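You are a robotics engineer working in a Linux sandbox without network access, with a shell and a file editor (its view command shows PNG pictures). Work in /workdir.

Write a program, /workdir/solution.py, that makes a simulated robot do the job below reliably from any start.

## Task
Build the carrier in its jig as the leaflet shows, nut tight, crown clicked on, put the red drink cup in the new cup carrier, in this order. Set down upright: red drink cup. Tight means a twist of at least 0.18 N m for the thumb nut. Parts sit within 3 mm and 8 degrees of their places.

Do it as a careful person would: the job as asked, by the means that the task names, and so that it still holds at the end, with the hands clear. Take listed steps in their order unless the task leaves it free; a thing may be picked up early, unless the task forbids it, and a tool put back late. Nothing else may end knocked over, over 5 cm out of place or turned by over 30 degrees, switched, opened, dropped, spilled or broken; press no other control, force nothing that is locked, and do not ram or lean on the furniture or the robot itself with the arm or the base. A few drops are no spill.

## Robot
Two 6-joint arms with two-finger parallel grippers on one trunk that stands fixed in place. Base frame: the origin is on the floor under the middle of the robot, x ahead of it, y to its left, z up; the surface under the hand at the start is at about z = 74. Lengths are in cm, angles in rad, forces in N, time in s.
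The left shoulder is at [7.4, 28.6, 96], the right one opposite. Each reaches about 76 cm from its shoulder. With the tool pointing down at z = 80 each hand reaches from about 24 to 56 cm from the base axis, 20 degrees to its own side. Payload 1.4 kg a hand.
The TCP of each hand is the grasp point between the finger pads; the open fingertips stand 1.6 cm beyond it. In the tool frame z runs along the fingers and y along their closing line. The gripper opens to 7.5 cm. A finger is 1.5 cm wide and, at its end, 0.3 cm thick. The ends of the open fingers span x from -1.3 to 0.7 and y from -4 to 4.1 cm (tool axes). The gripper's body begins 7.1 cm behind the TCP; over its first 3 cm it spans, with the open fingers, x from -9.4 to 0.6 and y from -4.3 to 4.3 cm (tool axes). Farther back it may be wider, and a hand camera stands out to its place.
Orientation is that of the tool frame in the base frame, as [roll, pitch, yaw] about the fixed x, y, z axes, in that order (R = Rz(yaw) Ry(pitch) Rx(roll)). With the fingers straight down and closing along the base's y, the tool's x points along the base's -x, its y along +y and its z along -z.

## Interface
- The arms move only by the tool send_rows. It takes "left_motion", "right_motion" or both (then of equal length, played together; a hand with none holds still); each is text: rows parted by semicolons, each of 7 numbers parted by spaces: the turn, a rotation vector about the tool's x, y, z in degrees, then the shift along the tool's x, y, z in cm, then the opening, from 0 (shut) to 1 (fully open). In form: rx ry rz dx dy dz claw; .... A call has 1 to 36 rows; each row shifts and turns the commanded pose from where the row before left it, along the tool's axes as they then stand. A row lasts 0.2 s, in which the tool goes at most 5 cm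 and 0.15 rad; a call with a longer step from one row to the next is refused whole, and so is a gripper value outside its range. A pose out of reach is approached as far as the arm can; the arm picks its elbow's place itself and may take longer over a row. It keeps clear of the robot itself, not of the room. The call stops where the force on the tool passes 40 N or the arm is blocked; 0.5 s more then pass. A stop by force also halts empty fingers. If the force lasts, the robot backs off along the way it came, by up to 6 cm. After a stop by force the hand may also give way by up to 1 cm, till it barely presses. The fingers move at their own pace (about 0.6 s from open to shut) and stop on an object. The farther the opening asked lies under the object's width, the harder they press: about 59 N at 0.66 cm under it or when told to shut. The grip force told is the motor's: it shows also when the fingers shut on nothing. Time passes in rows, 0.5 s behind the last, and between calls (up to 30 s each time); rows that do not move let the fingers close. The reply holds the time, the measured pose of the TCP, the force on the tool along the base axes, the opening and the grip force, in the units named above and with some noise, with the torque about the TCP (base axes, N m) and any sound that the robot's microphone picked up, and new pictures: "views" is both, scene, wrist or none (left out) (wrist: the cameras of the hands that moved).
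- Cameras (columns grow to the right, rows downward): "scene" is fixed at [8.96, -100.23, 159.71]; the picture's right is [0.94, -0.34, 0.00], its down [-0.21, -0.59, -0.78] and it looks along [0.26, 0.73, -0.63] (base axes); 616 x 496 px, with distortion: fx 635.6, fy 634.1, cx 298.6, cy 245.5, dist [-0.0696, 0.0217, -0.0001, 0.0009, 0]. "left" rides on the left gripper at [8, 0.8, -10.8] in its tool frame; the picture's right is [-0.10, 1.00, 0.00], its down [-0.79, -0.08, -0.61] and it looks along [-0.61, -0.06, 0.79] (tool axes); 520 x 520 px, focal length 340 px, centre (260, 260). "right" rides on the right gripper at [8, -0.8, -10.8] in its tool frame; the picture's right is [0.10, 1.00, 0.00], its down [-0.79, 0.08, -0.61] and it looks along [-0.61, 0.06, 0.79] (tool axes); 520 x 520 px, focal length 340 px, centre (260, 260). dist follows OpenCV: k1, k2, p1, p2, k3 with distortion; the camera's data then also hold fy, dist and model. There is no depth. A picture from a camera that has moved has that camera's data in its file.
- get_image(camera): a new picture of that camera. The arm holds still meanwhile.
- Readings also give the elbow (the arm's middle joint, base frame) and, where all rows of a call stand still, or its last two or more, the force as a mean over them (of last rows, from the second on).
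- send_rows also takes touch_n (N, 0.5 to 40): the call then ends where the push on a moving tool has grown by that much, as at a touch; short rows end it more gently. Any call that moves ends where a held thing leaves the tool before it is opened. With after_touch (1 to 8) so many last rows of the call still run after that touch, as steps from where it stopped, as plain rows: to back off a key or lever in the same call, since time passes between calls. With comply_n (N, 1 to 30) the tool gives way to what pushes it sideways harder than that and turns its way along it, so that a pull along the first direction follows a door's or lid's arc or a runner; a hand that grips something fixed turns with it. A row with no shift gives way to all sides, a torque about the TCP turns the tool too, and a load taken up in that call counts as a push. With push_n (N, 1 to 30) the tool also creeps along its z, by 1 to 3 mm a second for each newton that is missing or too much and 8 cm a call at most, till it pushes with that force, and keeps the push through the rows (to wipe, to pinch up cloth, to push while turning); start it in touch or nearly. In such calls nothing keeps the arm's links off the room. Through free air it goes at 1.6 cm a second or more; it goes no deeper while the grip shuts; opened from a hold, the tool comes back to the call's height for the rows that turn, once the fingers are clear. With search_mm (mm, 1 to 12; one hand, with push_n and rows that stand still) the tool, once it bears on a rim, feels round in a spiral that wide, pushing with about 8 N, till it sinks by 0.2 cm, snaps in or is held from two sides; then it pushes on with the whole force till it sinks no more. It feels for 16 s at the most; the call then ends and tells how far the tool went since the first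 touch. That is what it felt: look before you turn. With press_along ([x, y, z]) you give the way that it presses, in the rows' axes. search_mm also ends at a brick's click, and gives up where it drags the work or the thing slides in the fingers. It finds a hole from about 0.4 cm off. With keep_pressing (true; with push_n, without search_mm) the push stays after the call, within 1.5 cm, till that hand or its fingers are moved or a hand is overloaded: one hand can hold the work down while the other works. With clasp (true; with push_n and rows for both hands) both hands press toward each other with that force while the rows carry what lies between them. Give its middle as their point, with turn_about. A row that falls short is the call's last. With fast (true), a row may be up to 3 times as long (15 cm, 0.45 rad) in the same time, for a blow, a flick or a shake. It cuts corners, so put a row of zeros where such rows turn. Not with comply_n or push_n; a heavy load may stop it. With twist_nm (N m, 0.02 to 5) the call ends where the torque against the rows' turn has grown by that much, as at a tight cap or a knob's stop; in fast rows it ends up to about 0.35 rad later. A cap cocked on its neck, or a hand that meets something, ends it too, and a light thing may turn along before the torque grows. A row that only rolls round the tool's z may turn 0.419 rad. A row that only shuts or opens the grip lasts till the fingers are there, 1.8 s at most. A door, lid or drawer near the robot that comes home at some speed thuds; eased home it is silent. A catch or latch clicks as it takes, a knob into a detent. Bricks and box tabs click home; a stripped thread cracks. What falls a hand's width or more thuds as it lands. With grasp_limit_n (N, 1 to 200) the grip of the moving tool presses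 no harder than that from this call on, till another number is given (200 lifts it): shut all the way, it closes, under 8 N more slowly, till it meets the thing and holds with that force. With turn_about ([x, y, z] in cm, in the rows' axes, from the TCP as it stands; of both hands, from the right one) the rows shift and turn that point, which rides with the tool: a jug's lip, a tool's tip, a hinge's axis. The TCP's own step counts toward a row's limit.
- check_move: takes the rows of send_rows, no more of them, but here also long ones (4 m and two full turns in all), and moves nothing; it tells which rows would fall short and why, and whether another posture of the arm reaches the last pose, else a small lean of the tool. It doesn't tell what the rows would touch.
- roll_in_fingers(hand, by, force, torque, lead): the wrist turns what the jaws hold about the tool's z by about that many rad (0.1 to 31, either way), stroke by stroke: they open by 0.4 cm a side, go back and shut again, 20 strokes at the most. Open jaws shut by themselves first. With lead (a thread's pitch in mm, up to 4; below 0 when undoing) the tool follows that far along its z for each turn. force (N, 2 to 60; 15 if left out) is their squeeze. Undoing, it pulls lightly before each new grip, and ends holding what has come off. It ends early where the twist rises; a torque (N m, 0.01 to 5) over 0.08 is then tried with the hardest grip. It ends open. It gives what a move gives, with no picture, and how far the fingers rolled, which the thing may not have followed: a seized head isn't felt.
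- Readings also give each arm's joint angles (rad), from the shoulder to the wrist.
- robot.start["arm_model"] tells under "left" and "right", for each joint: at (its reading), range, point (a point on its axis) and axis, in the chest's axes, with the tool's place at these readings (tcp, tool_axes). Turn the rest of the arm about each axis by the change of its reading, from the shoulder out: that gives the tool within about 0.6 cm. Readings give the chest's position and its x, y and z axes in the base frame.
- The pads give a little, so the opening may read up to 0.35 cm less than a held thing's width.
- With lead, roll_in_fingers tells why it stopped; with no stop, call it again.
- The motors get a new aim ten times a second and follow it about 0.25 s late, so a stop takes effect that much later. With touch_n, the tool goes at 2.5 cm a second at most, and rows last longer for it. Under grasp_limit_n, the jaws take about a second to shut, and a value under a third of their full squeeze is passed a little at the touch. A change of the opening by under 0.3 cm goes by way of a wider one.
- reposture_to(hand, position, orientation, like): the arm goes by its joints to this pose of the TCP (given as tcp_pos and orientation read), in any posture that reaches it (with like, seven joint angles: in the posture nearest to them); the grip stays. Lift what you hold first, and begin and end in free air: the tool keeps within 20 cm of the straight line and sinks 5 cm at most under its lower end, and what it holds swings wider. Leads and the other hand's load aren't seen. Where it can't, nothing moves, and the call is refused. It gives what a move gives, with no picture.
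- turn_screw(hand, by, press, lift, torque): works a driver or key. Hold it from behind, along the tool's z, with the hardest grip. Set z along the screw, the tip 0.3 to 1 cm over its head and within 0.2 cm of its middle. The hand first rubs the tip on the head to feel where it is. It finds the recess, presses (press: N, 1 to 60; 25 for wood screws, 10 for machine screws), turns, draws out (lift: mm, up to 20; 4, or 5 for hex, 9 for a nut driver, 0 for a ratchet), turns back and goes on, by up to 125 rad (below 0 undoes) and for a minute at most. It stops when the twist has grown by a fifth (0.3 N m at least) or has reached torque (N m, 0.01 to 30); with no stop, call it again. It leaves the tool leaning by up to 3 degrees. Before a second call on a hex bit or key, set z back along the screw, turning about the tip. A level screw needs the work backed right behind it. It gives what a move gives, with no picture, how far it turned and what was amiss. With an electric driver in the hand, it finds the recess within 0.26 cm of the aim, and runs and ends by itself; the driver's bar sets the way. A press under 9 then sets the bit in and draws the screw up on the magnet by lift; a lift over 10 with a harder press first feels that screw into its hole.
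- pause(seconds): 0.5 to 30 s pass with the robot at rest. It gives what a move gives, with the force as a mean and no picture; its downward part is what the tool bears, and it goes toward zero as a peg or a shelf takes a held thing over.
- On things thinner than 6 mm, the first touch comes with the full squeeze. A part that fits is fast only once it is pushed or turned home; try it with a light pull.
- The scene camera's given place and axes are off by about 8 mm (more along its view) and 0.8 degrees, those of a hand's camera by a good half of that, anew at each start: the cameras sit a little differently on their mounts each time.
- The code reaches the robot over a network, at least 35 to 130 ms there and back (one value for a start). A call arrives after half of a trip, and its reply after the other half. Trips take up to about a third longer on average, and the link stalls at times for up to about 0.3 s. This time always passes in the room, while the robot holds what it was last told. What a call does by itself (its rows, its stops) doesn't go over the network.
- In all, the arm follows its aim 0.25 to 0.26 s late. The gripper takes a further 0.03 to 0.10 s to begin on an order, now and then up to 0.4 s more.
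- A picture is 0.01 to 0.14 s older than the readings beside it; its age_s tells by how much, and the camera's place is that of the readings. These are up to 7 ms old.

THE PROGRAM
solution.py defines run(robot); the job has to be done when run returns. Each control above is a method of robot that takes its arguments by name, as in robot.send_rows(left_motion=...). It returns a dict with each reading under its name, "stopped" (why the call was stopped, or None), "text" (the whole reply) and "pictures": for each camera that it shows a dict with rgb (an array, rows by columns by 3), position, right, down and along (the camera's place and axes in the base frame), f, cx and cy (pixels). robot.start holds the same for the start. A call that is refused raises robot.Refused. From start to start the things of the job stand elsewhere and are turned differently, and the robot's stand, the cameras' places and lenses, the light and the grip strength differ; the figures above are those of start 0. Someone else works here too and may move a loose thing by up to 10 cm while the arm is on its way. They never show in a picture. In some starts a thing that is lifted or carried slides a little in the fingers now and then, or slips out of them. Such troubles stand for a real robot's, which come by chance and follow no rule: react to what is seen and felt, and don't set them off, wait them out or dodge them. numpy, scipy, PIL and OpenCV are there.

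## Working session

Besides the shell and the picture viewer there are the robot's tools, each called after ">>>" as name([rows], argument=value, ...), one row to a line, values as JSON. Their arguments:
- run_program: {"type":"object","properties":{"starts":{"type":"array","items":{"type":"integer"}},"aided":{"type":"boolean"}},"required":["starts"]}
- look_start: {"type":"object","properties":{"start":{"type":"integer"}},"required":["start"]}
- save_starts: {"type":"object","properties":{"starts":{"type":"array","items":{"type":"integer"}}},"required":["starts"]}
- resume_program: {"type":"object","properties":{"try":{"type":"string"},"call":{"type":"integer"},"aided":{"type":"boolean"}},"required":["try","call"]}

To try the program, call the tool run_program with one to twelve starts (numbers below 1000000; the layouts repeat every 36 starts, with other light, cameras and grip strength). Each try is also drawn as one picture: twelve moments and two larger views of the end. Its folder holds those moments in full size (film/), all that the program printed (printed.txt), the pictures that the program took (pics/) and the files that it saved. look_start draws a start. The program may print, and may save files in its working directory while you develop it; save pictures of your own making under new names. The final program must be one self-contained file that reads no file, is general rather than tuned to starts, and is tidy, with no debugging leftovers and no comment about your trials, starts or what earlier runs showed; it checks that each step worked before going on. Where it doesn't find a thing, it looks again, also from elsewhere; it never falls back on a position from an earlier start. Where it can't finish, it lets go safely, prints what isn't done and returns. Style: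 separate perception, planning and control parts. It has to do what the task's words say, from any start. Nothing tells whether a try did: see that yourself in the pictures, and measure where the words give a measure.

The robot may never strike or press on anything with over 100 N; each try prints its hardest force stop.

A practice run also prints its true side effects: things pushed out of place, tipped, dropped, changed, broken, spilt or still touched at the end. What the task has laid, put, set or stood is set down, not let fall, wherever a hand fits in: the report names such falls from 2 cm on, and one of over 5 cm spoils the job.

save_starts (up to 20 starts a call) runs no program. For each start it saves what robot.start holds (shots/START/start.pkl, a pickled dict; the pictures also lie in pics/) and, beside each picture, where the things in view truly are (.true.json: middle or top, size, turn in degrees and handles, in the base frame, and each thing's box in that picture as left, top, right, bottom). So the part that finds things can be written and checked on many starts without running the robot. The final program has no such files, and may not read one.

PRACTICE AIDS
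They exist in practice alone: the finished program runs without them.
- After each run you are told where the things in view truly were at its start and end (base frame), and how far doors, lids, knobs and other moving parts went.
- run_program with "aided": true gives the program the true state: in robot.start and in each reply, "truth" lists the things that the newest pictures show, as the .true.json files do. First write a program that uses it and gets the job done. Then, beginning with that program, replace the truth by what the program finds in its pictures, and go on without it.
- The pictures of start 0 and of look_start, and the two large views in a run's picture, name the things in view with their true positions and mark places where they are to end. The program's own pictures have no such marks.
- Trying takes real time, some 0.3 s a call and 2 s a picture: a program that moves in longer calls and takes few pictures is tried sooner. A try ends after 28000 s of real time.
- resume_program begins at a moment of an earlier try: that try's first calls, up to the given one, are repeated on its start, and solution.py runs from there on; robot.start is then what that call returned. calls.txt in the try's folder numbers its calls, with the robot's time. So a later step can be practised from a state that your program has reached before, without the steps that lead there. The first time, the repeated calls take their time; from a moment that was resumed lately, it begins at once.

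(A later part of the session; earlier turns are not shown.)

```bash
cd /workdir && sed -n 420,481p src/70_job.py; cat src/60_arm.py
```

```text
        aim = arm.aim
        for count in range(6):
            arm.push(5)
            log("push", arm.force, (arm.tool - goal(0))[:3, 3] * 10)  #D
            if count and snapped():
                break
        arm.send([arm.aim + share * (aim - arm.aim) for share in (0.25, 0.5, 0.75, 1)])
        arm.slide(goal(2.5))
        arm.opening = FULL_OPENING
        self.estimate.loosen(crown, [2 * DEG, 2 * DEG, 0, 0.1, 0.1, 0.3])
        self.estimate.jostle(0.08, 0.4 * DEG)
        self.look(arm)
        log("clicked", self.offset(crown) * 10, lean(crown.pose) / DEG)  #D
        home = self.seated(crown) and (snapped() or self.offset(crown)[2] < 0.08)
        if home:
            self.tie(crown)
        return home

    def stand_back(self, cup):
        """Draw the hands away. True if the cup is still seen in the carrier."""
        if not self.inspect(apply(cup.pose, 4 * Z), 34).get(cup):
            self.verify(cup)
        return self.seated(cup)

    def fit(self, thing):
        """Mount a part and make it fast, with fresh tries after mishaps."""
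        finish = {"nut": self.tighten, "crown": self.click, "cup": self.stand_back}.get(thing.name)
        why, upset, self.mishaps = f"the {thing.name} does not stay in its place", False, 0
        for _ in range(16):
            try:
                if upset:
                    self.recover()
                upset = False
                if self.mount(thing) and (finish is None or finish(thing)):
                    return
            except (Trouble, np.linalg.LinAlgError) as trouble:
                log("TROUBLE", trouble)  #D
                why, upset, self.mishaps = str(trouble), True, self.mishaps + 1
        raise Trouble(why)

    def build(self):
        for name in list(SEATS)[len(self.done):]:
            debug_mark(self, name)  #D
            self.fit(self.estimate[name])
            self.done.append(name)

    def withdraw(self):
        """Give up: leave the hands empty and clear of the work."""
        for _ in range(6):
            with contextlib.suppress(Trouble):
                self.recover()
                return self.use(None)


def run(robot):
    job = Job(robot)
    try:
        job.survey(list(job.estimate.things.values()))
        job.build()
    except Trouble as trouble:
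        job.withdraw()
        print(f"Not done: {', '.join(name for name in SEATS if name not in job.done)} ({trouble}).")


# ======================================================================================
# Control: one soft arm
# ======================================================================================

class Trouble(Exception):
    """A step did not work as planned."""


class Arm:
    """Drives an arm by its joints. Friction makes each joint stop short of its aim, so the aim leads by that lag."""

    LAG = np.array([0.35, 1.35, 0.9, 1.35, 0.95, 0.8]) * DEG
    STIFFNESS = np.array([80, 80, 80, 10, 10, 10.0])

    def __init__(self, robot, estimate, planner, hand):
        self.robot, self.estimate, self.planner, self.hand = robot, estimate, planner, hand
        self.kinematics = estimate.kinematics[hand]
        self.aim, self.bearing, self.sure = self.kinematics.zero, np.zeros(6), False
        self.lag = {1: self.LAG.copy(), -1: self.LAG.copy()}
        self.opening, self.snaps = FULL_OPENING, 0
        self.note(robot.start)

    @property
    def joints(self):
        return self.estimate.joints[self.hand]

    @property
    def tool(self):
        return self.estimate.tool(self.hand)

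    def note(self, reply):
        self.reply = reply
        self.snaps += any(sound in str(reply.get("heard")) for sound in ("snap", "click"))
        self.width, self.force = reply[f"{self.hand}_width"], np.array(reply[f"{self.hand}_force"])
        self.torque = np.array(reply[f"{self.hand}_torque"])
        self.estimate.moved(self.hand, np.array(reply[f"{self.hand}_joint angles"])[Kinematics.JOINTS])

    def call(self, control, **arguments):
        """Use one of the robot's controls. Where that is cut short, the robot's aim is no longer known."""
        try:
            self.note(getattr(self.robot, control)(**arguments))
            why = self.reply["stopped"] or self.shortfall()
        except self.robot.Refused as refusal:
            why = str(refusal)
        if why:
            self.aim, self.bearing, self.sure = self.joints, np.zeros(6), False
            self.planner.margin += 0.4 * ("robot's body" in why)
            raise Trouble(why)

    def shortfall(self):
        """What the robot tells of rows that it could not reach, unless they were only off by a slight turn."""
        told = " ".join(str(text) for key, text in self.reply.items() if "out of reach" in key)
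        misses = np.array(re.findall(r"short by ([\d.]+) cm and ([\d.]+) rad", told), float)
        self.sure = self.sure and not told
        return None if len(misses) and (misses < (0.15, 0.08)).all() else told

    def send(self, aims, openings=None, **options):
        """Play joint aims, one a row."""
        openings = [self.opening] * len(aims) if openings is None else openings
        rows, last = [], self.kinematics.forward(self.aim)
        for aim, opening in zip(aims, openings):
            aim = np.clip(aim, self.kinematics.low + [0, 0, 0.27, 0, 0, 0] + 0.004, self.kinematics.high - 0.004)
            twist = twist_between(last, self.kinematics.forward(aim))
            count = int(max(np.linalg.norm(twist[:3]) / 0.125, np.linalg.norm(twist[3:]) / 4.1)) + 1
            for share in np.arange(1, count + 1) / count:
                tool = self.kinematics.forward(self.aim + share * (aim - self.aim))
                step, last = inverse(last) @ tool, tool
                numbers = [*rotvec(step) / DEG, *step[:3, 3], np.clip(opening / FULL_OPENING, 0, 1)]
                rows.append(" ".join(f"{number:.5f}" for number in numbers))
            self.aim, self.opening = aim, opening
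        for first in range(0, len(rows), 36):
            self.call("send_rows", **{f"{self.hand}_motion": ";".join(rows[first:first + 36])}, **options)

    def anchor(self):
        """Make the robot's aim known again, by sending it to where the arm is. Only in free air."""
        self.aim = np.clip(self.joints, self.kinematics.low + 0.02, self.kinematics.high - 0.02)
        tool = self.kinematics.forward(self.aim)
        self.call("reposture_to", hand=self.hand, position=tool[:3, 3].tolist(), like=np.insert(self.aim, 2, 0).tolist(),
                  orientation=Rotation.from_matrix(tool[:3, :3]).as_euler("xyz").tolist())
        self.sure = True

    def lead(self, path, least=0.1 * DEG):
        """The aims that draw the joints along a path, and the way that each joint last goes."""
        at, aim, way, aims = self.joints.copy(), self.aim - self.bearing, np.zeros(6), []
        for joints in path:
            for sign in (1, -1):
                going = sign * (joints - at) > least
                aim[going], at[going], way[going] = (joints + sign * self.lag[sign])[going], joints[going], sign
            aims.append(aim.copy())
        return aims, way

    def spring(self, joints, press):
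        """How far beyond the springy joints to aim, so that the fingertips bear down with this force."""
        tip = apply(self.kinematics.forward(joints), TIP)
        return -press * self.kinematics.jacobian(joints, tip)[5] / 100 / self.STIFFNESS

    def follow(self, path, hold=0, learn=True, press=0.0):
        """Go along joint readings, one a row. The hand bears down by press until its next move."""
        if not np.isfinite(path).all():
            raise Trouble("a pose is out of reach")
        before = self.joints
        aims, way = self.lead(path)
        if press:
            aims = [aim + self.spring(joints, press) for aim, joints in zip(aims, path)]
        self.bearing = self.spring(path[-1], press)
        self.send(aims + aims[-1:] * hold)
        if learn:
            for sign in (1, -1):
                seen = np.clip(sign * (self.aim - self.joints), -0.3 * DEG, 2.2 * self.LAG + 0.3 * DEG)
                moved = (way == sign) & (abs(self.joints - before) > 0.2 * DEG)
                self.lag[sign][moved] += 0.6 * (seen - self.lag[sign])[moved]
                stuck = (way == sign) & ~moved
                self.lag[sign][stuck] = np.minimum(self.lag[sign] + 0.08 * DEG, 2.2 * self.LAG + 0.3 * DEG)[stuck]

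    def paced(self, path, speed):
        """The path thinned out to rows of about speed cm, with a gentle start and end."""
        path = np.vstack([self.joints, path])
        tools = [self.kinematics.forward(joints) for joints in path]
        twists = np.array([twist_between(a, b) for a, b in zip(tools, tools[1:])])
        lengths = np.maximum(np.linalg.norm(twists[:, 3:], axis=1), 28 * np.linalg.norm(twists[:, :3], axis=1)) + 1e-6
        ways = unit(twists[:, 3:])
        corners = np.r_[0, (ways[1:] * ways[:-1]).sum(1) < 0.7] * (lengths > 0.1)
        along = np.r_[0, np.cumsum(lengths + 0.8 * speed * corners)]
        phase = np.linspace(0, 1, int(1.25 * along[-1] / speed) + 3)[1:]
        marks = along[-1] * (phase - 0.25 * np.sin(2 * np.pi * phase) / (2 * np.pi))
        return np.array([np.interp(marks, along, column) for column in path.T]).T

    def travel(self, goal, speed=3.0):
        """Go to a tool pose over whatever lies between."""
        if not self.sure:
            self.anchor()
        path = self.planner.route(self.hand, goal, max(self.width, self.opening))
        if path is None:
            raise Trouble("there is no free way")
        self.follow(self.paced(path, speed), hold=1)

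    def slide(self, goal, speed=1.0, learn=True):
        """Go straight to a tool pose."""
        path = self.planner.line(self.hand, self.tool, goal, 0.5)
        if not np.isfinite(path).all():
            raise Trouble("a pose is out of reach")
        self.follow(self.paced(path, speed), hold=2, learn=learn)

    def step(self, goal, learn=True):
        self.follow(self.estimate.readings(self.hand, goal)[None], hold=2, learn=learn)

    def miss(self, goal, point):
        """From where the goal has a point of the tool to where that point is."""
        return apply(self.tool, point) - apply(goal, point)

    def creep(self, goal, point, tolerance, tries=3):
        """Come down on a pose in short steps, so that no joint turns back, until a point of the tool is on its mark."""
        for attempt in range(tries):
            for rise in (0.9, 0.6, 0.35, 0.15, 0.0)[attempt == 0:]:
                self.step(shifted(goal, rise * Z))
            log("   creep", self.miss(goal, point) * 10)  #D
            if np.linalg.norm(self.miss(goal, point)[:2]) < tolerance:
                return

    def touch_down(self, goal):
        """Go down through a pose until something bears the tool or its load. False if nothing does, down to the table."""
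        self.slide(shifted(goal, 0.3 * Z), speed=0.6)
        for depth in np.arange(0.1, apply(goal, TIP)[2] - TABLE + 1.8, 0.25):
            self.step(shifted(goal, -depth * Z), learn=False)
            if self.miss(goal, TIP)[2] + depth > 0.6:
                return True
        return False

    def grip(self, opening, force=200):
        """Move the fingers. A hand that bears down first goes slack where it is."""
        if self.bearing.any():
            self.bearing = np.zeros(6)
            self.send([self.joints] * 2)
        self.send([self.aim], [opening], grasp_limit_n=force)

    def grasp(self, thing):
        """Shut the fingers on a thing; lightly on the cup, whose thin wall would dent."""
        self.grip(0, 12 if thing.name == "cup" else 200)

    def push(self, force):
        """Bear down on the fingertips with this much more force."""
        more = self.spring(self.joints, force)
        self.send([self.aim + share * more for share in (0.25, 0.5, 0.75, 1, 1, 1)])

    def picture(self):
        self.send([self.aim], views="wrist")
        return Picture(self.reply["pictures"][self.hand], self.hand, self.width)


class Winder:
    """Turns the thumb nut with the fingertips of one hand. A spin tells how the hand is turned about the stud."""

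    def __init__(self, arm, nut, move):
        self.arm, self.nut, self.grip, self.idle = arm, nut, move.grip, []

    def goal(self, spin, rise=0.0):
        return pose(self.nut.pose[:3, 3] + rise * Z, rot(spin * Z)) @ self.grip.tool

    def take(self, spin, force):
        """Centre the open fingers on the nut and shut them."""
        for tolerance in (0.18, 0.18, 0.4, 0.4):
            if np.linalg.norm(self.arm.miss(self.goal(spin), TIP)) > tolerance:
                self.arm.step(self.goal(spin))
        log("  take", self.arm.miss(self.goal(spin), TIP) * 10)  #D
        self.arm.grip(0, force)
        if abs(self.arm.width - self.grip.width) > 0.5:
            raise Trouble("the fingers missed the nut")

    def turn(self, first, last, press):
        """Turn while bearing down. Tells the twist against the turn at its end, over what the nut's free run takes."""
        arm, spins = self.arm, np.linspace(first, last, int(abs(first - last) / (7 * DEG)) + 2)
        spins = spins[1:] if arm.bearing.any() else np.r_[first, spins]
        path = arm.estimate.readings(arm.hand, np.array([self.goal(spin, -0.1) for spin in spins]))
        arm.follow(path, hold=1, learn=False, press=press)
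        log("  twist", last / DEG, arm.torque[2], (arm.aim - arm.joints)[5] / DEG, arm.width, arm.force, arm.miss(self.goal(last), TIP) * 10)  #D
        return np.sign(first - last) * arm.torque[2] - (np.median(self.idle) if len(self.idle) > 2 else 0.08)

    def run(self, first, last, press):
        """A quick stroke of the free nut."""
        twist = self.turn(first, last, press)
        self.idle.append(self.arm.torque[2])
        return twist

    def wind(self, first, last, press, limit):
        """A stroke in short steps, which ends where the twist reaches a limit. Tells the twist."""
        way, spin, twist, loaded = np.sign(last - first), first, 0.0, 0.0
        while way * (last - spin) > 0 and loaded < 25 * DEG and twist < limit:
            step = 8 * DEG if twist < 0.07 else max((limit - twist) / 8, 1.5 * DEG)
            twist, spin, loaded = self.turn(spin, spin + way * step, press), spin + way * step, loaded + step * (twist >= 0.15)
        return twist
```

```bash
cd /workdir && cat src/20_parts.py; cat dev/lib.py; cat dev/build.py; cat dev/sub.py; cat dev/sum.sh dev/lg.sh
```

```text
# ======================================================================================
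# What the parts and the gripper look like, and where the parts belong
# ======================================================================================

TABLE = 74.0
APRON = 20.5  # from the table's front edge to the middle of the jig


class Outline:
    """A convex level contour: points on it, their outward normals, and bounding lines."""

    def __init__(self, points, normals, at, radius=None, corners=()):
        self.points, self.normals, self.at, self.radius = points + at, normals, np.array(at, float), radius
        self.corners = corners
        angles = np.arange(24) * 15 * DEG
        self.sides = np.c_[np.cos(angles), np.sin(angles)]
        self.reach = (self.points @ self.sides.T).max(0)


def circle(radius, at=(0, 0)):
    count = int(np.clip(radius * 20, 20, 72))
    angles = (np.arange(count) + 0.5) * 2 * np.pi / count
    normals = np.c_[np.cos(angles), np.sin(angles)]
    return Outline(radius * normals, normals, at, radius)


def box(length, width, at=(0, 0), corner=0.0):
    points, normals = [], []
    for normal, half, side in (((1, 0), length / 2, width), ((0, 1), width / 2, length)):
        count = int(np.clip(side * 4, 3, 22))
        along = ((np.arange(count) + 0.5) / count - 0.5) * (side - 2 * corner)
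        row = half * np.array(normal) + along[:, None] * normal[::-1]
        points += [row, -row]
        normals += [np.tile(normal, (count, 1)), -np.tile(normal, (count, 1))]
    corners = [] if corner else [np.array(signs) * (length, width) / 2 for signs in itertools.product((-1, 1), repeat=2)]
    return Outline(np.vstack(points), np.vstack(normals).astype(float), at, corners=corners)


def cut_circle(radius, width):
    """A circle with two flats that face along x."""
    arcs, flats = circle(radius), box(width, 2 * np.sqrt(radius ** 2 - width ** 2 / 4))
    on_arc, on_flat = abs(arcs.points[:, 0]) < width / 2, flats.normals[:, 0] != 0
    return Outline(np.vstack([arcs.points[on_arc], flats.points[on_flat]]),
                   np.vstack([arcs.normals[on_arc], flats.normals[on_flat]]), (0, 0))


@dataclass
class Solid:
    """An outline drawn up from one height to another, growing by flare on the way.

    tone tells how its inside differs from what surrounds it in a picture."""
    outline: Outline
    bottom: float
    top: float
    tone: str = None
    holes: tuple = ()
    flare: float = 0.0
    creases: bool = True
    weight: float = 1.0
    clear: bool = False

    def __post_init__(self):
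        slope = self.flare / (self.top - self.bottom)
        sides = np.c_[self.outline.sides, np.full(len(self.outline.sides), -slope)]
        self.slope = slope
        self.normals = np.vstack([sides, Z, -Z])
        self.offsets = np.r_[self.outline.reach - slope * self.bottom, self.top, -self.bottom]

    def depth(self, points):
        """How far points lie inside it (below zero: outside)."""
        depth = (self.offsets - points @ self.normals.T).min(-1)
        for hole in self.holes:
            depth = np.minimum(depth, -(hole.offsets - points @ hole.normals.T)[..., :-2].min(-1)
                               + 9 * (points[..., 2] < hole.bottom - 1e-3))
        return depth

    def span(self, points, rays, margin):
        """Where the lines from points along rays enter and leave it."""
        left, rate = self.offsets + margin - points @ self.normals.T, rays @ self.normals.T
        at = left / np.where(abs(rate) < 1e-9, 1e-9, rate)
        return np.where(rate < 0, at, 0).max(1), np.where(rate >= 0, at, 1e3).min(1)

    def hides(self, points, eye):
        rays = unit(eye - points)
        enter, leave = self.span(points, rays, -0.05)
        length = leave - enter
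        for hole in self.holes:
            hole_enter, hole_leave = hole.span(points, rays, 0.03)
            length -= np.maximum(np.minimum(leave, hole_leave) - np.maximum(enter, hole_enter), 0)
        return length > 0.03

    def contours(self, eye):
        """Its edges as seen from eye: (points, tangents, outward directions, tone, weight)."""
        outline, found = self.outline, []
        for z, up in ((self.bottom, -1), (self.top, 1)):
            points, tangents, side = self.rim(z)
            cap_shows, side_shows = (eye[2] - z) * up > 0, ((eye - points) * side).sum(1) > 0
            profile, crease = side_shows != cap_shows, side_shows & cap_shows & self.creases
            out = side + up * Z
            found.append((points[profile], tangents[profile], out[profile], self.tone, 1.0))
            found.append((points[crease], tangents[crease], out[crease], "any", 0.4))
            for hole in self.holes:
                if cap_shows and hole.bottom <= z <= hole.top and hole.tone:
                    points, tangents, side = hole.rim(z)
                    keep = np.ones(len(points), bool)
                    for other in self.holes:
                        keep &= (other is hole) | (other.depth(points - up * 0.2 * Z) < -0.05)
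                    found.append((points[keep], tangents[keep], side[keep], hole.tone, -0.7))
        count = int(np.clip((self.top - self.bottom) * 3.5, 0, 10))
        rises = (np.arange(count) + 0.5) / max(count, 1) * (self.top - self.bottom)
        for corner in outline.corners:
            faces = np.sign(corner) * (eye[:2] - outline.at - corner) > 0
            if faces[0] != faces[1]:
                points = np.r_[outline.at + corner, self.bottom] + rises[:, None] * Z
                out = np.r_[np.sign(corner), 0]
                found.append((points, np.tile(Z, (count, 1)), np.tile(out, (count, 1)), self.tone, 1.0))
        if outline.radius:
            toward = eye[:2] - outline.at
            cosine = (outline.radius + self.slope * (eye[2] - self.bottom)) / max(np.hypot(*toward), 1e-6)
            for sign in (-1, 1) if abs(cosine) < 0.97 else ():
                out = rot((np.arctan2(toward[1], toward[0]) + sign * np.arccos(cosine)) * Z) @ X
                tangent = Z + self.slope * out
                points = np.r_[outline.at, self.bottom] + outline.radius * out + rises[:, None] * tangent
                found.append((points, np.tile(tangent, (count, 1)), np.tile(out, (count, 1)), self.tone, 1.0))
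        return [(*contour[:4], contour[4] * self.weight) for contour in found if self.tone]

    def rim(self, z):
        outline, count = self.outline, len(self.outline.points)
        points = np.c_[outline.points + outline.normals * self.slope * (z - self.bottom), np.full(count, z)]
        tangents = np.c_[-outline.normals[:, 1], outline.normals[:, 0], np.zeros(count)]
        return points, tangents, np.c_[outline.normals, np.full(count, -self.slope)]


@dataclass
class Shape:
    """A part, with its origin in the middle of its underside. Turned by period it looks the same.

    One that may topple has a waist: the height at which it is held across. Reversible, it has no top side.
    swivel tells how readily it turns in the fingers."""
    solids: list
    radius: float
    height: float
    period: float = 0.0
    colour: str = None
    waist: float = None
    reversible: bool = False
    swivel: float = 1.0

    def __post_init__(self):
        self.points = np.vstack([solid.rim(z)[0][::3] for solid in self.solids for z in (solid.bottom, solid.top)])

    def turns(self, step):
        """The headings at which it looks different, so far apart along its rim."""
        return np.arange(-self.period / 2, self.period / 2, step / self.radius) if self.period else [0.0]

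    @property
    def flat(self):
        """The jig and the boards, on which other things lie."""
        return self.radius > 7


SHAPES = {
    "jig": Shape([Solid(box(15.02, 15.02, corner=1.0), 0.15, 1.5, "blue", (
        Solid(circle(5.2), 1.2, 1.5, "dark"), Solid(box(2.4, 1.05, (6.3, 0)), 1.2, 1.5)))],
        7.5, 1.5, np.pi / 2, "blue"),
    "sole board": Shape([Solid(box(24, 26, corner=0.8), 0, 1.2, "dark", creases=False)], 13, 1.2, np.pi),
    "crown board": Shape([Solid(box(24, 15, corner=0.8), 0, 1.2, "dark", creases=False)], 10, 1.2, np.pi),
    "sole": Shape([Solid(circle(5.03), 0.15, 0.4, "brown"),
                   Solid(box(1.57, 2.16), 0.4, 2.63, "any", weight=0.6),
                   Solid(circle(0.4), 2.65, 5.0, "any", creases=False),
                   Solid(box(0.7, 0.8, (5.35, 0)), 0.2, 0.4, "any", creases=False, weight=0.7),
                   Solid(box(0.96, 0.8, (6.15, 0)), 0.2, 2.33, "any", weight=0.6)], 5.0, 5.1, 2 * np.pi, "brown"),
    "ballast": Shape([Solid(cut_circle(4.32, 5.22), 0.05, 0.95, "any", (
        Solid(circle(0.855, (0, 2.62)), 0, 1.0, "any"), Solid(circle(0.855, (0, -2.62)), 0, 1.0, "any"),
        Solid(box(1.74, 2.34), 0, 1.0, "any")))], 4.3, 1.0, np.pi),
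    "magnet": Shape([Solid(circle(0.79), 0.1, 1.91, "red", creases=False)], 0.8, 2.0, 0, "red", 1.0, True),
    "shell": Shape([Solid(circle(5.355), 0.1, 4.0, "light", (
        Solid(circle(4.96), 2.5, 4.0, "any"), Solid(circle(4.96), 0, 2.25))),
        Solid(circle(4.96), 2.25, 2.54, "none", (Solid(circle(0.44), 2.25, 2.54, "dark"),), creases=False)], 5.36, 4.0),
    "washer": Shape([Solid(circle(1.6), 0.06, 0.34, "green", (Solid(circle(0.47), 0, 0.4, "any"),), creases=False)],
                    1.6, 0.4, colour="green"),
    "nut": Shape([Solid(circle(0.79), 0, 0.58, "any", (Solid(circle(0.46), 0, 0.5, "any"),), weight=0.8),
                  Solid(circle(1.365), 0.58, 1.56, "gold", (Solid(circle(0.44), 0.6, 1.6, "any"),), creases=False)],
                 1.35, 1.6, 0, "gold", 1.05),
    "crown": Shape([Solid(circle(4.89), 0.1, 1.42, "light"),
                    Solid(circle(4.13), 1.42, 3.6, "any", (Solid(circle(3.0), 2.6, 3.6, "any", flare=0.78),), flare=-0.1),
                    Solid(circle(3.0), 2.4, 2.6, "any", creases=False, weight=0.6)], 4.89, 3.6),
    "cup": Shape([Solid(circle(2.85), 0.25, 6.0, "dark", flare=0.47, creases=False),
                  Solid(circle(4.13), 8.09, 8.15, "dark", (Solid(circle(3.6), 8, 9),), creases=False, weight=0.7),
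                  Solid(circle(3.5), 6.0, 8.1, None, (Solid(circle(3.4), 6.0, 8.1, flare=0.25),), flare=0.35, clear=True)],
                 3.85, 8.2, colour="drink", swivel=0.15),
}
DRINK_LEVEL, DRINK_RADIUS = 6.0, 3.25


@dataclass
class Seat:
    """Where a part belongs on its base, and heights over that: it is free of all from clear on, meets its guide at
    entry, is caught in it below caught, is let go at rest, and is put in below home. play is its room to the sides."""
    base: str
    offset: tuple
    clear: float
    entry: float
    caught: float
    rest: float
    home: float
    play: float


SEATS = {
    "sole": Seat("jig", (0, 0, 1.2), 0.8, 0.3, 0.19, -0.3, 0.22, 0.2),
    "ballast": Seat("sole", (0, 0, 0.4), 4.7, 2.25, 1.85, -0.2, 0.35, 0.075),
    "magnet 1": Seat("ballast", (0, 2.61, 0), 1.0, 1.0, 0.82, -0.1, 0.5, 0.05),
    "magnet 2": Seat("ballast", (0, -2.61, 0), 1.0, 1.0, 0.82, -0.1, 0.5, 0.05),
    "shell": Seat("sole", (0, 0, 0.4), 4.7, 2.45, 2.05, -0.2, 0.3, 0.04),
    "washer": Seat("sole", (0, 0, 2.9), 2.2, 2.2, 1.8, 0.4, 0.5, 0.05),
    "nut": Seat("sole", (0, 0, 3.4), 1.7, 1.7, 1.3, 0.6, 1.2, 0.05),
    "crown": Seat("shell", (0, 0, 2.6), 2.1, 1.4, 1.0, -0.1, 0.6, 0.09),
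    "cup": Seat("crown", (0, 0, 2.6), 1.0, 0.9, 0.7, 0.0, 0.6, 0.4),
}


def seat_height(name):
    return seat_height(SEATS[name].base) + SEATS[name].offset[2] if name in SEATS else TABLE


# The right hand's camera and the contours of its fingers, in tool axes; the left hand is its mirror image.
# A contour runs from the finger's outer base over its tip to its inner base; y counts from the pad.
CAMERA = pose((7.97, -0.78, -10.77), Rotation.from_matrix(np.array(
    [[0.0975, 0.9952, 0.0], [-0.7869, 0.0772, -0.6122], [-0.6093, 0.0596, 0.7907]]).T).as_matrix())
FINGERS = np.array([
    [(0.57, -2.31, -4.89), (0.54, -0.71, -0.99), (0.43, -0.26, 1.95), (0.46, 0.04, 1.75),
     (-0.57, 0.04, 1.75), (-1.96, 0.01, 0.42), (-4.43, -0.13, -2.67)],
    [(0.61, 2.51, -5.24), (0.57, 0.80, -1.0), (0.41, 0.41, 1.99), (0.48, 0.06, 1.71),
     (-0.56, 0.05, 1.68), (-1.96, 0.05, 0.07), (-4.34, 0.19, -2.75)]])
FULL_OPENING = 7.5


def camera_mount(hand):
    return CAMERA if hand == "right" else np.diag([1, -1, 1, 1]) @ CAMERA @ np.diag([-1, 1, 1, 1])


def finger_contours(hand, width):
    contours = FINGERS + np.array([-1, 1])[:, None, None] * width / 2 * Y
    return contours if hand == "right" else contours * [1, -1, 1]
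import sys,glob,time; sys.path.insert(0,'/workdir/dev')
import ex,kin0
from mont import mont
for _f in sorted(glob.glob('/workdir/src/[0-9]*.py')): exec(compile(open(_f).read(),_f,'exec'))
np.set_printoptions(precision=2,suppress=True,linewidth=170)
def overlay(S,pic,things=None,z=1):
    E=S.estimate;im=cv2.resize(pic.rgb[...,::-1].copy(),None,fx=z,fy=z,interpolation=cv2.INTER_CUBIC)
    for t in things or E.known():
        if t.pose is None: continue
        e=S.edges(pic,t,E.place(t))
        if len(e.points)<1: continue
        o,c=e.measure(2.0)
        for u,ok in zip(e.pixels,(abs(o)<1.1)&(c>.3)):
            cv2.circle(im,tuple(np.round(((u+.5)*z-.5)*4).astype(int)),4,(255,0,255) if ok else (255,255,0),-1,cv2.LINE_AA,2)
    return im
TN={'carrier jig':'jig','carrier sole':'sole','ballast weight':'ballast','sensor magnet':'magnet','carrier shell':'shell','washer':'washer','thumb nut':'nut','carrier crown':'crown','red drink cup':'cup','crown parts board':'crown board','sole parts board':'sole board'}
def terr(t,place,truth):
    c=[x for x in truth if TN.get(x['name'])==t.name.rstrip(' 12')]
    if not c: return None
    m=apply(place,[.8 if t.name=='sole' else 0,0,t.shape.height/2+(.4 if t.name=='crown board' else 0)])
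    x=min(c,key=lambda x:np.linalg.norm(m-x['centre']))
    return np.r_[m-x['centre'],wrap(heading(place)-(x['yaw']+90)*DEG,t.shape.period)/DEG if t.shape.period else 0,lean(place)/DEG-x['tilt']]
import pickle,functools
def log(*a): pass
def debug_look(*a): pass
@functools.lru_cache(4)
def rec(run): return ex.load(run)
def restore(run,n):
    """estimate, sight and picture as they were after the look of call n"""
    L=rec(run);ck=sorted(glob.glob(f'/workdir/runs/{run}/ck_*.pkl'));c=pickle.load(open(ck[0],'rb')) if ck else None
    st=c['start'] if c else L[0][2];off=0
    if 'arm_model' not in L[0][2] or L[0][2]['clock']>0.01: off=int(open(f'/workdir/runs/{run}/n0').read())
    S=pickle.load(open(f'/workdir/runs/{run}/ov/{n:04d}.pkl','rb'));E=Estimate(st);vars(E).update(S['est'])
    for k,t in E.things.items(): vars(t).update(S['thing '+k])
    d=L[n-off][2];h,p=list(d['pictures'].items())[0];pic=Picture(p,h,d[h+'_width']);pic.mask_gripper(E.mount(h));pic.mask_deck(E.camera(h))
    return E,Sight(E),pic,d
def looks(run): return [int(f[-8:-4]) for f in sorted(glob.glob(f'/workdir/runs/{run}/ov/*.pkl'))]
def zoomed(S,pic,t,size=480,pad=1.25,gain=1):
    E=S.estimate;P=E.place(t);cam=E.camera(pic.hand);u=pic.project(cam,apply(P,t.shape.points))
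    c=(u.min(0)+u.max(0))/2;r=(u.max(0)-u.min(0)).max()/2*pad+4;z=size/2/r
    M=np.array([[z,0,size/2-z*c[0]],[0,z,size/2-z*c[1]]])
    im=cv2.warpAffine(np.clip(pic.rgb[...,::-1]*float(gain),0,255).astype(np.uint8),M,(size,size),flags=cv2.INTER_CUBIC)
    e=S.edges(pic,t,P)
    if len(e.points):
        o,cl=e.measure(2.0)
        for p,ok in zip(e.pixels@M[:,:2].T+M[:,2],(abs(o)<1.1)&(cl>.3)): cv2.circle(im,tuple(np.round(p*4).astype(int)),5,(255,0,255) if ok else (255,255,0),-1,cv2.LINE_AA,2)
    return im
import glob,sys,json
src=''.join(open(f).read() for f in sorted(glob.glob('/workdir/src/[0-9]*.py')))
if 'final' in sys.argv:
    src=''.join(l for l in src.splitlines(True) if not l.rstrip().endswith('#D'))
else:
    src+=open('/workdir/dev/hooks.py').read()
    json.dump(dict(a.split('=') for a in sys.argv[1:] if '=' in a),open('/workdir/dev/cfg.json','w'))
compile(src,'solution.py','exec')
open('/workdir/solution.py','w').write(src)
def sub(p,*pairs):
    p='/workdir/'+p;s=open(p).read()
    for a,b in zip(pairs[::2],pairs[1::2]):
        assert s.count(a)==1,(s.count(a),a[:80])
        s=s.replace(a,b)
    open(p,'w').write(s)
def cut(p,a,b,new):
    p='/workdir/'+p;s=open(p).read()
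    assert s.count(a)==1,(s.count(a),a)
    i=s.index(a);j=s.index(b,i+1) if b else len(s)
    open(p,'w').write(s[:i]+new+s[j:])
for d in /workdir/runs/$1_start${2:-*}; do echo "## ${d##*/}"; awk '
/=====/ && !/over/ {printf "%s%s| %s %s ", (h>1?"x" h " ":""), q, $1, substr($3,1,4); h=0; q=""}
/ hover /{h++}
/ move /{printf "%s ", substr($(NF-2),1,1) int($NF)}
/ seated\? /{s=$0; sub(/.*\[/,"",s); sub(/\]/,"",s); n=split(s,a," "); q=sprintf("(%.1f %.1f %.0f) ",sqrt(a[1]^2+a[2]^2),a[3],a[4])}
/ tight /{s=$0; sub(/.*\[/,"",s); sub(/\]/,"",s); n=split(s,a," "); printf "z%.1f ",a[3]}
/SOUND/{s=$0; gsub(/.*: .|.}/,"",s); printf "<%s %s> ", $1, s; next}
/TROUBLE|lost|relay|Error|END|flip|NOTE/ && !/lost (sole|crown) board/{s=$0; gsub(/ +/," ",s); sub(/TROUBLE (the )?/,"!",s); printf "{%s} ", substr(s,2,80)}
END{print q}' $d/log.txt; done
# lg.sh run start from to
awk -v a=$3 -v b=$4 '$1>=a && $1<=b' /workdir/runs/$1_start$2/log.txt | grep -v "${5:-settle\|orient}" | sed 's/look \(.\) .*| [a-z 12]* true/\1 T/; s/ y[-0-9.]* t/ t/g' | tr -s ' ' | sed 's/\[ /[/g; s/ \]/]/g' | cut -c1-110
```

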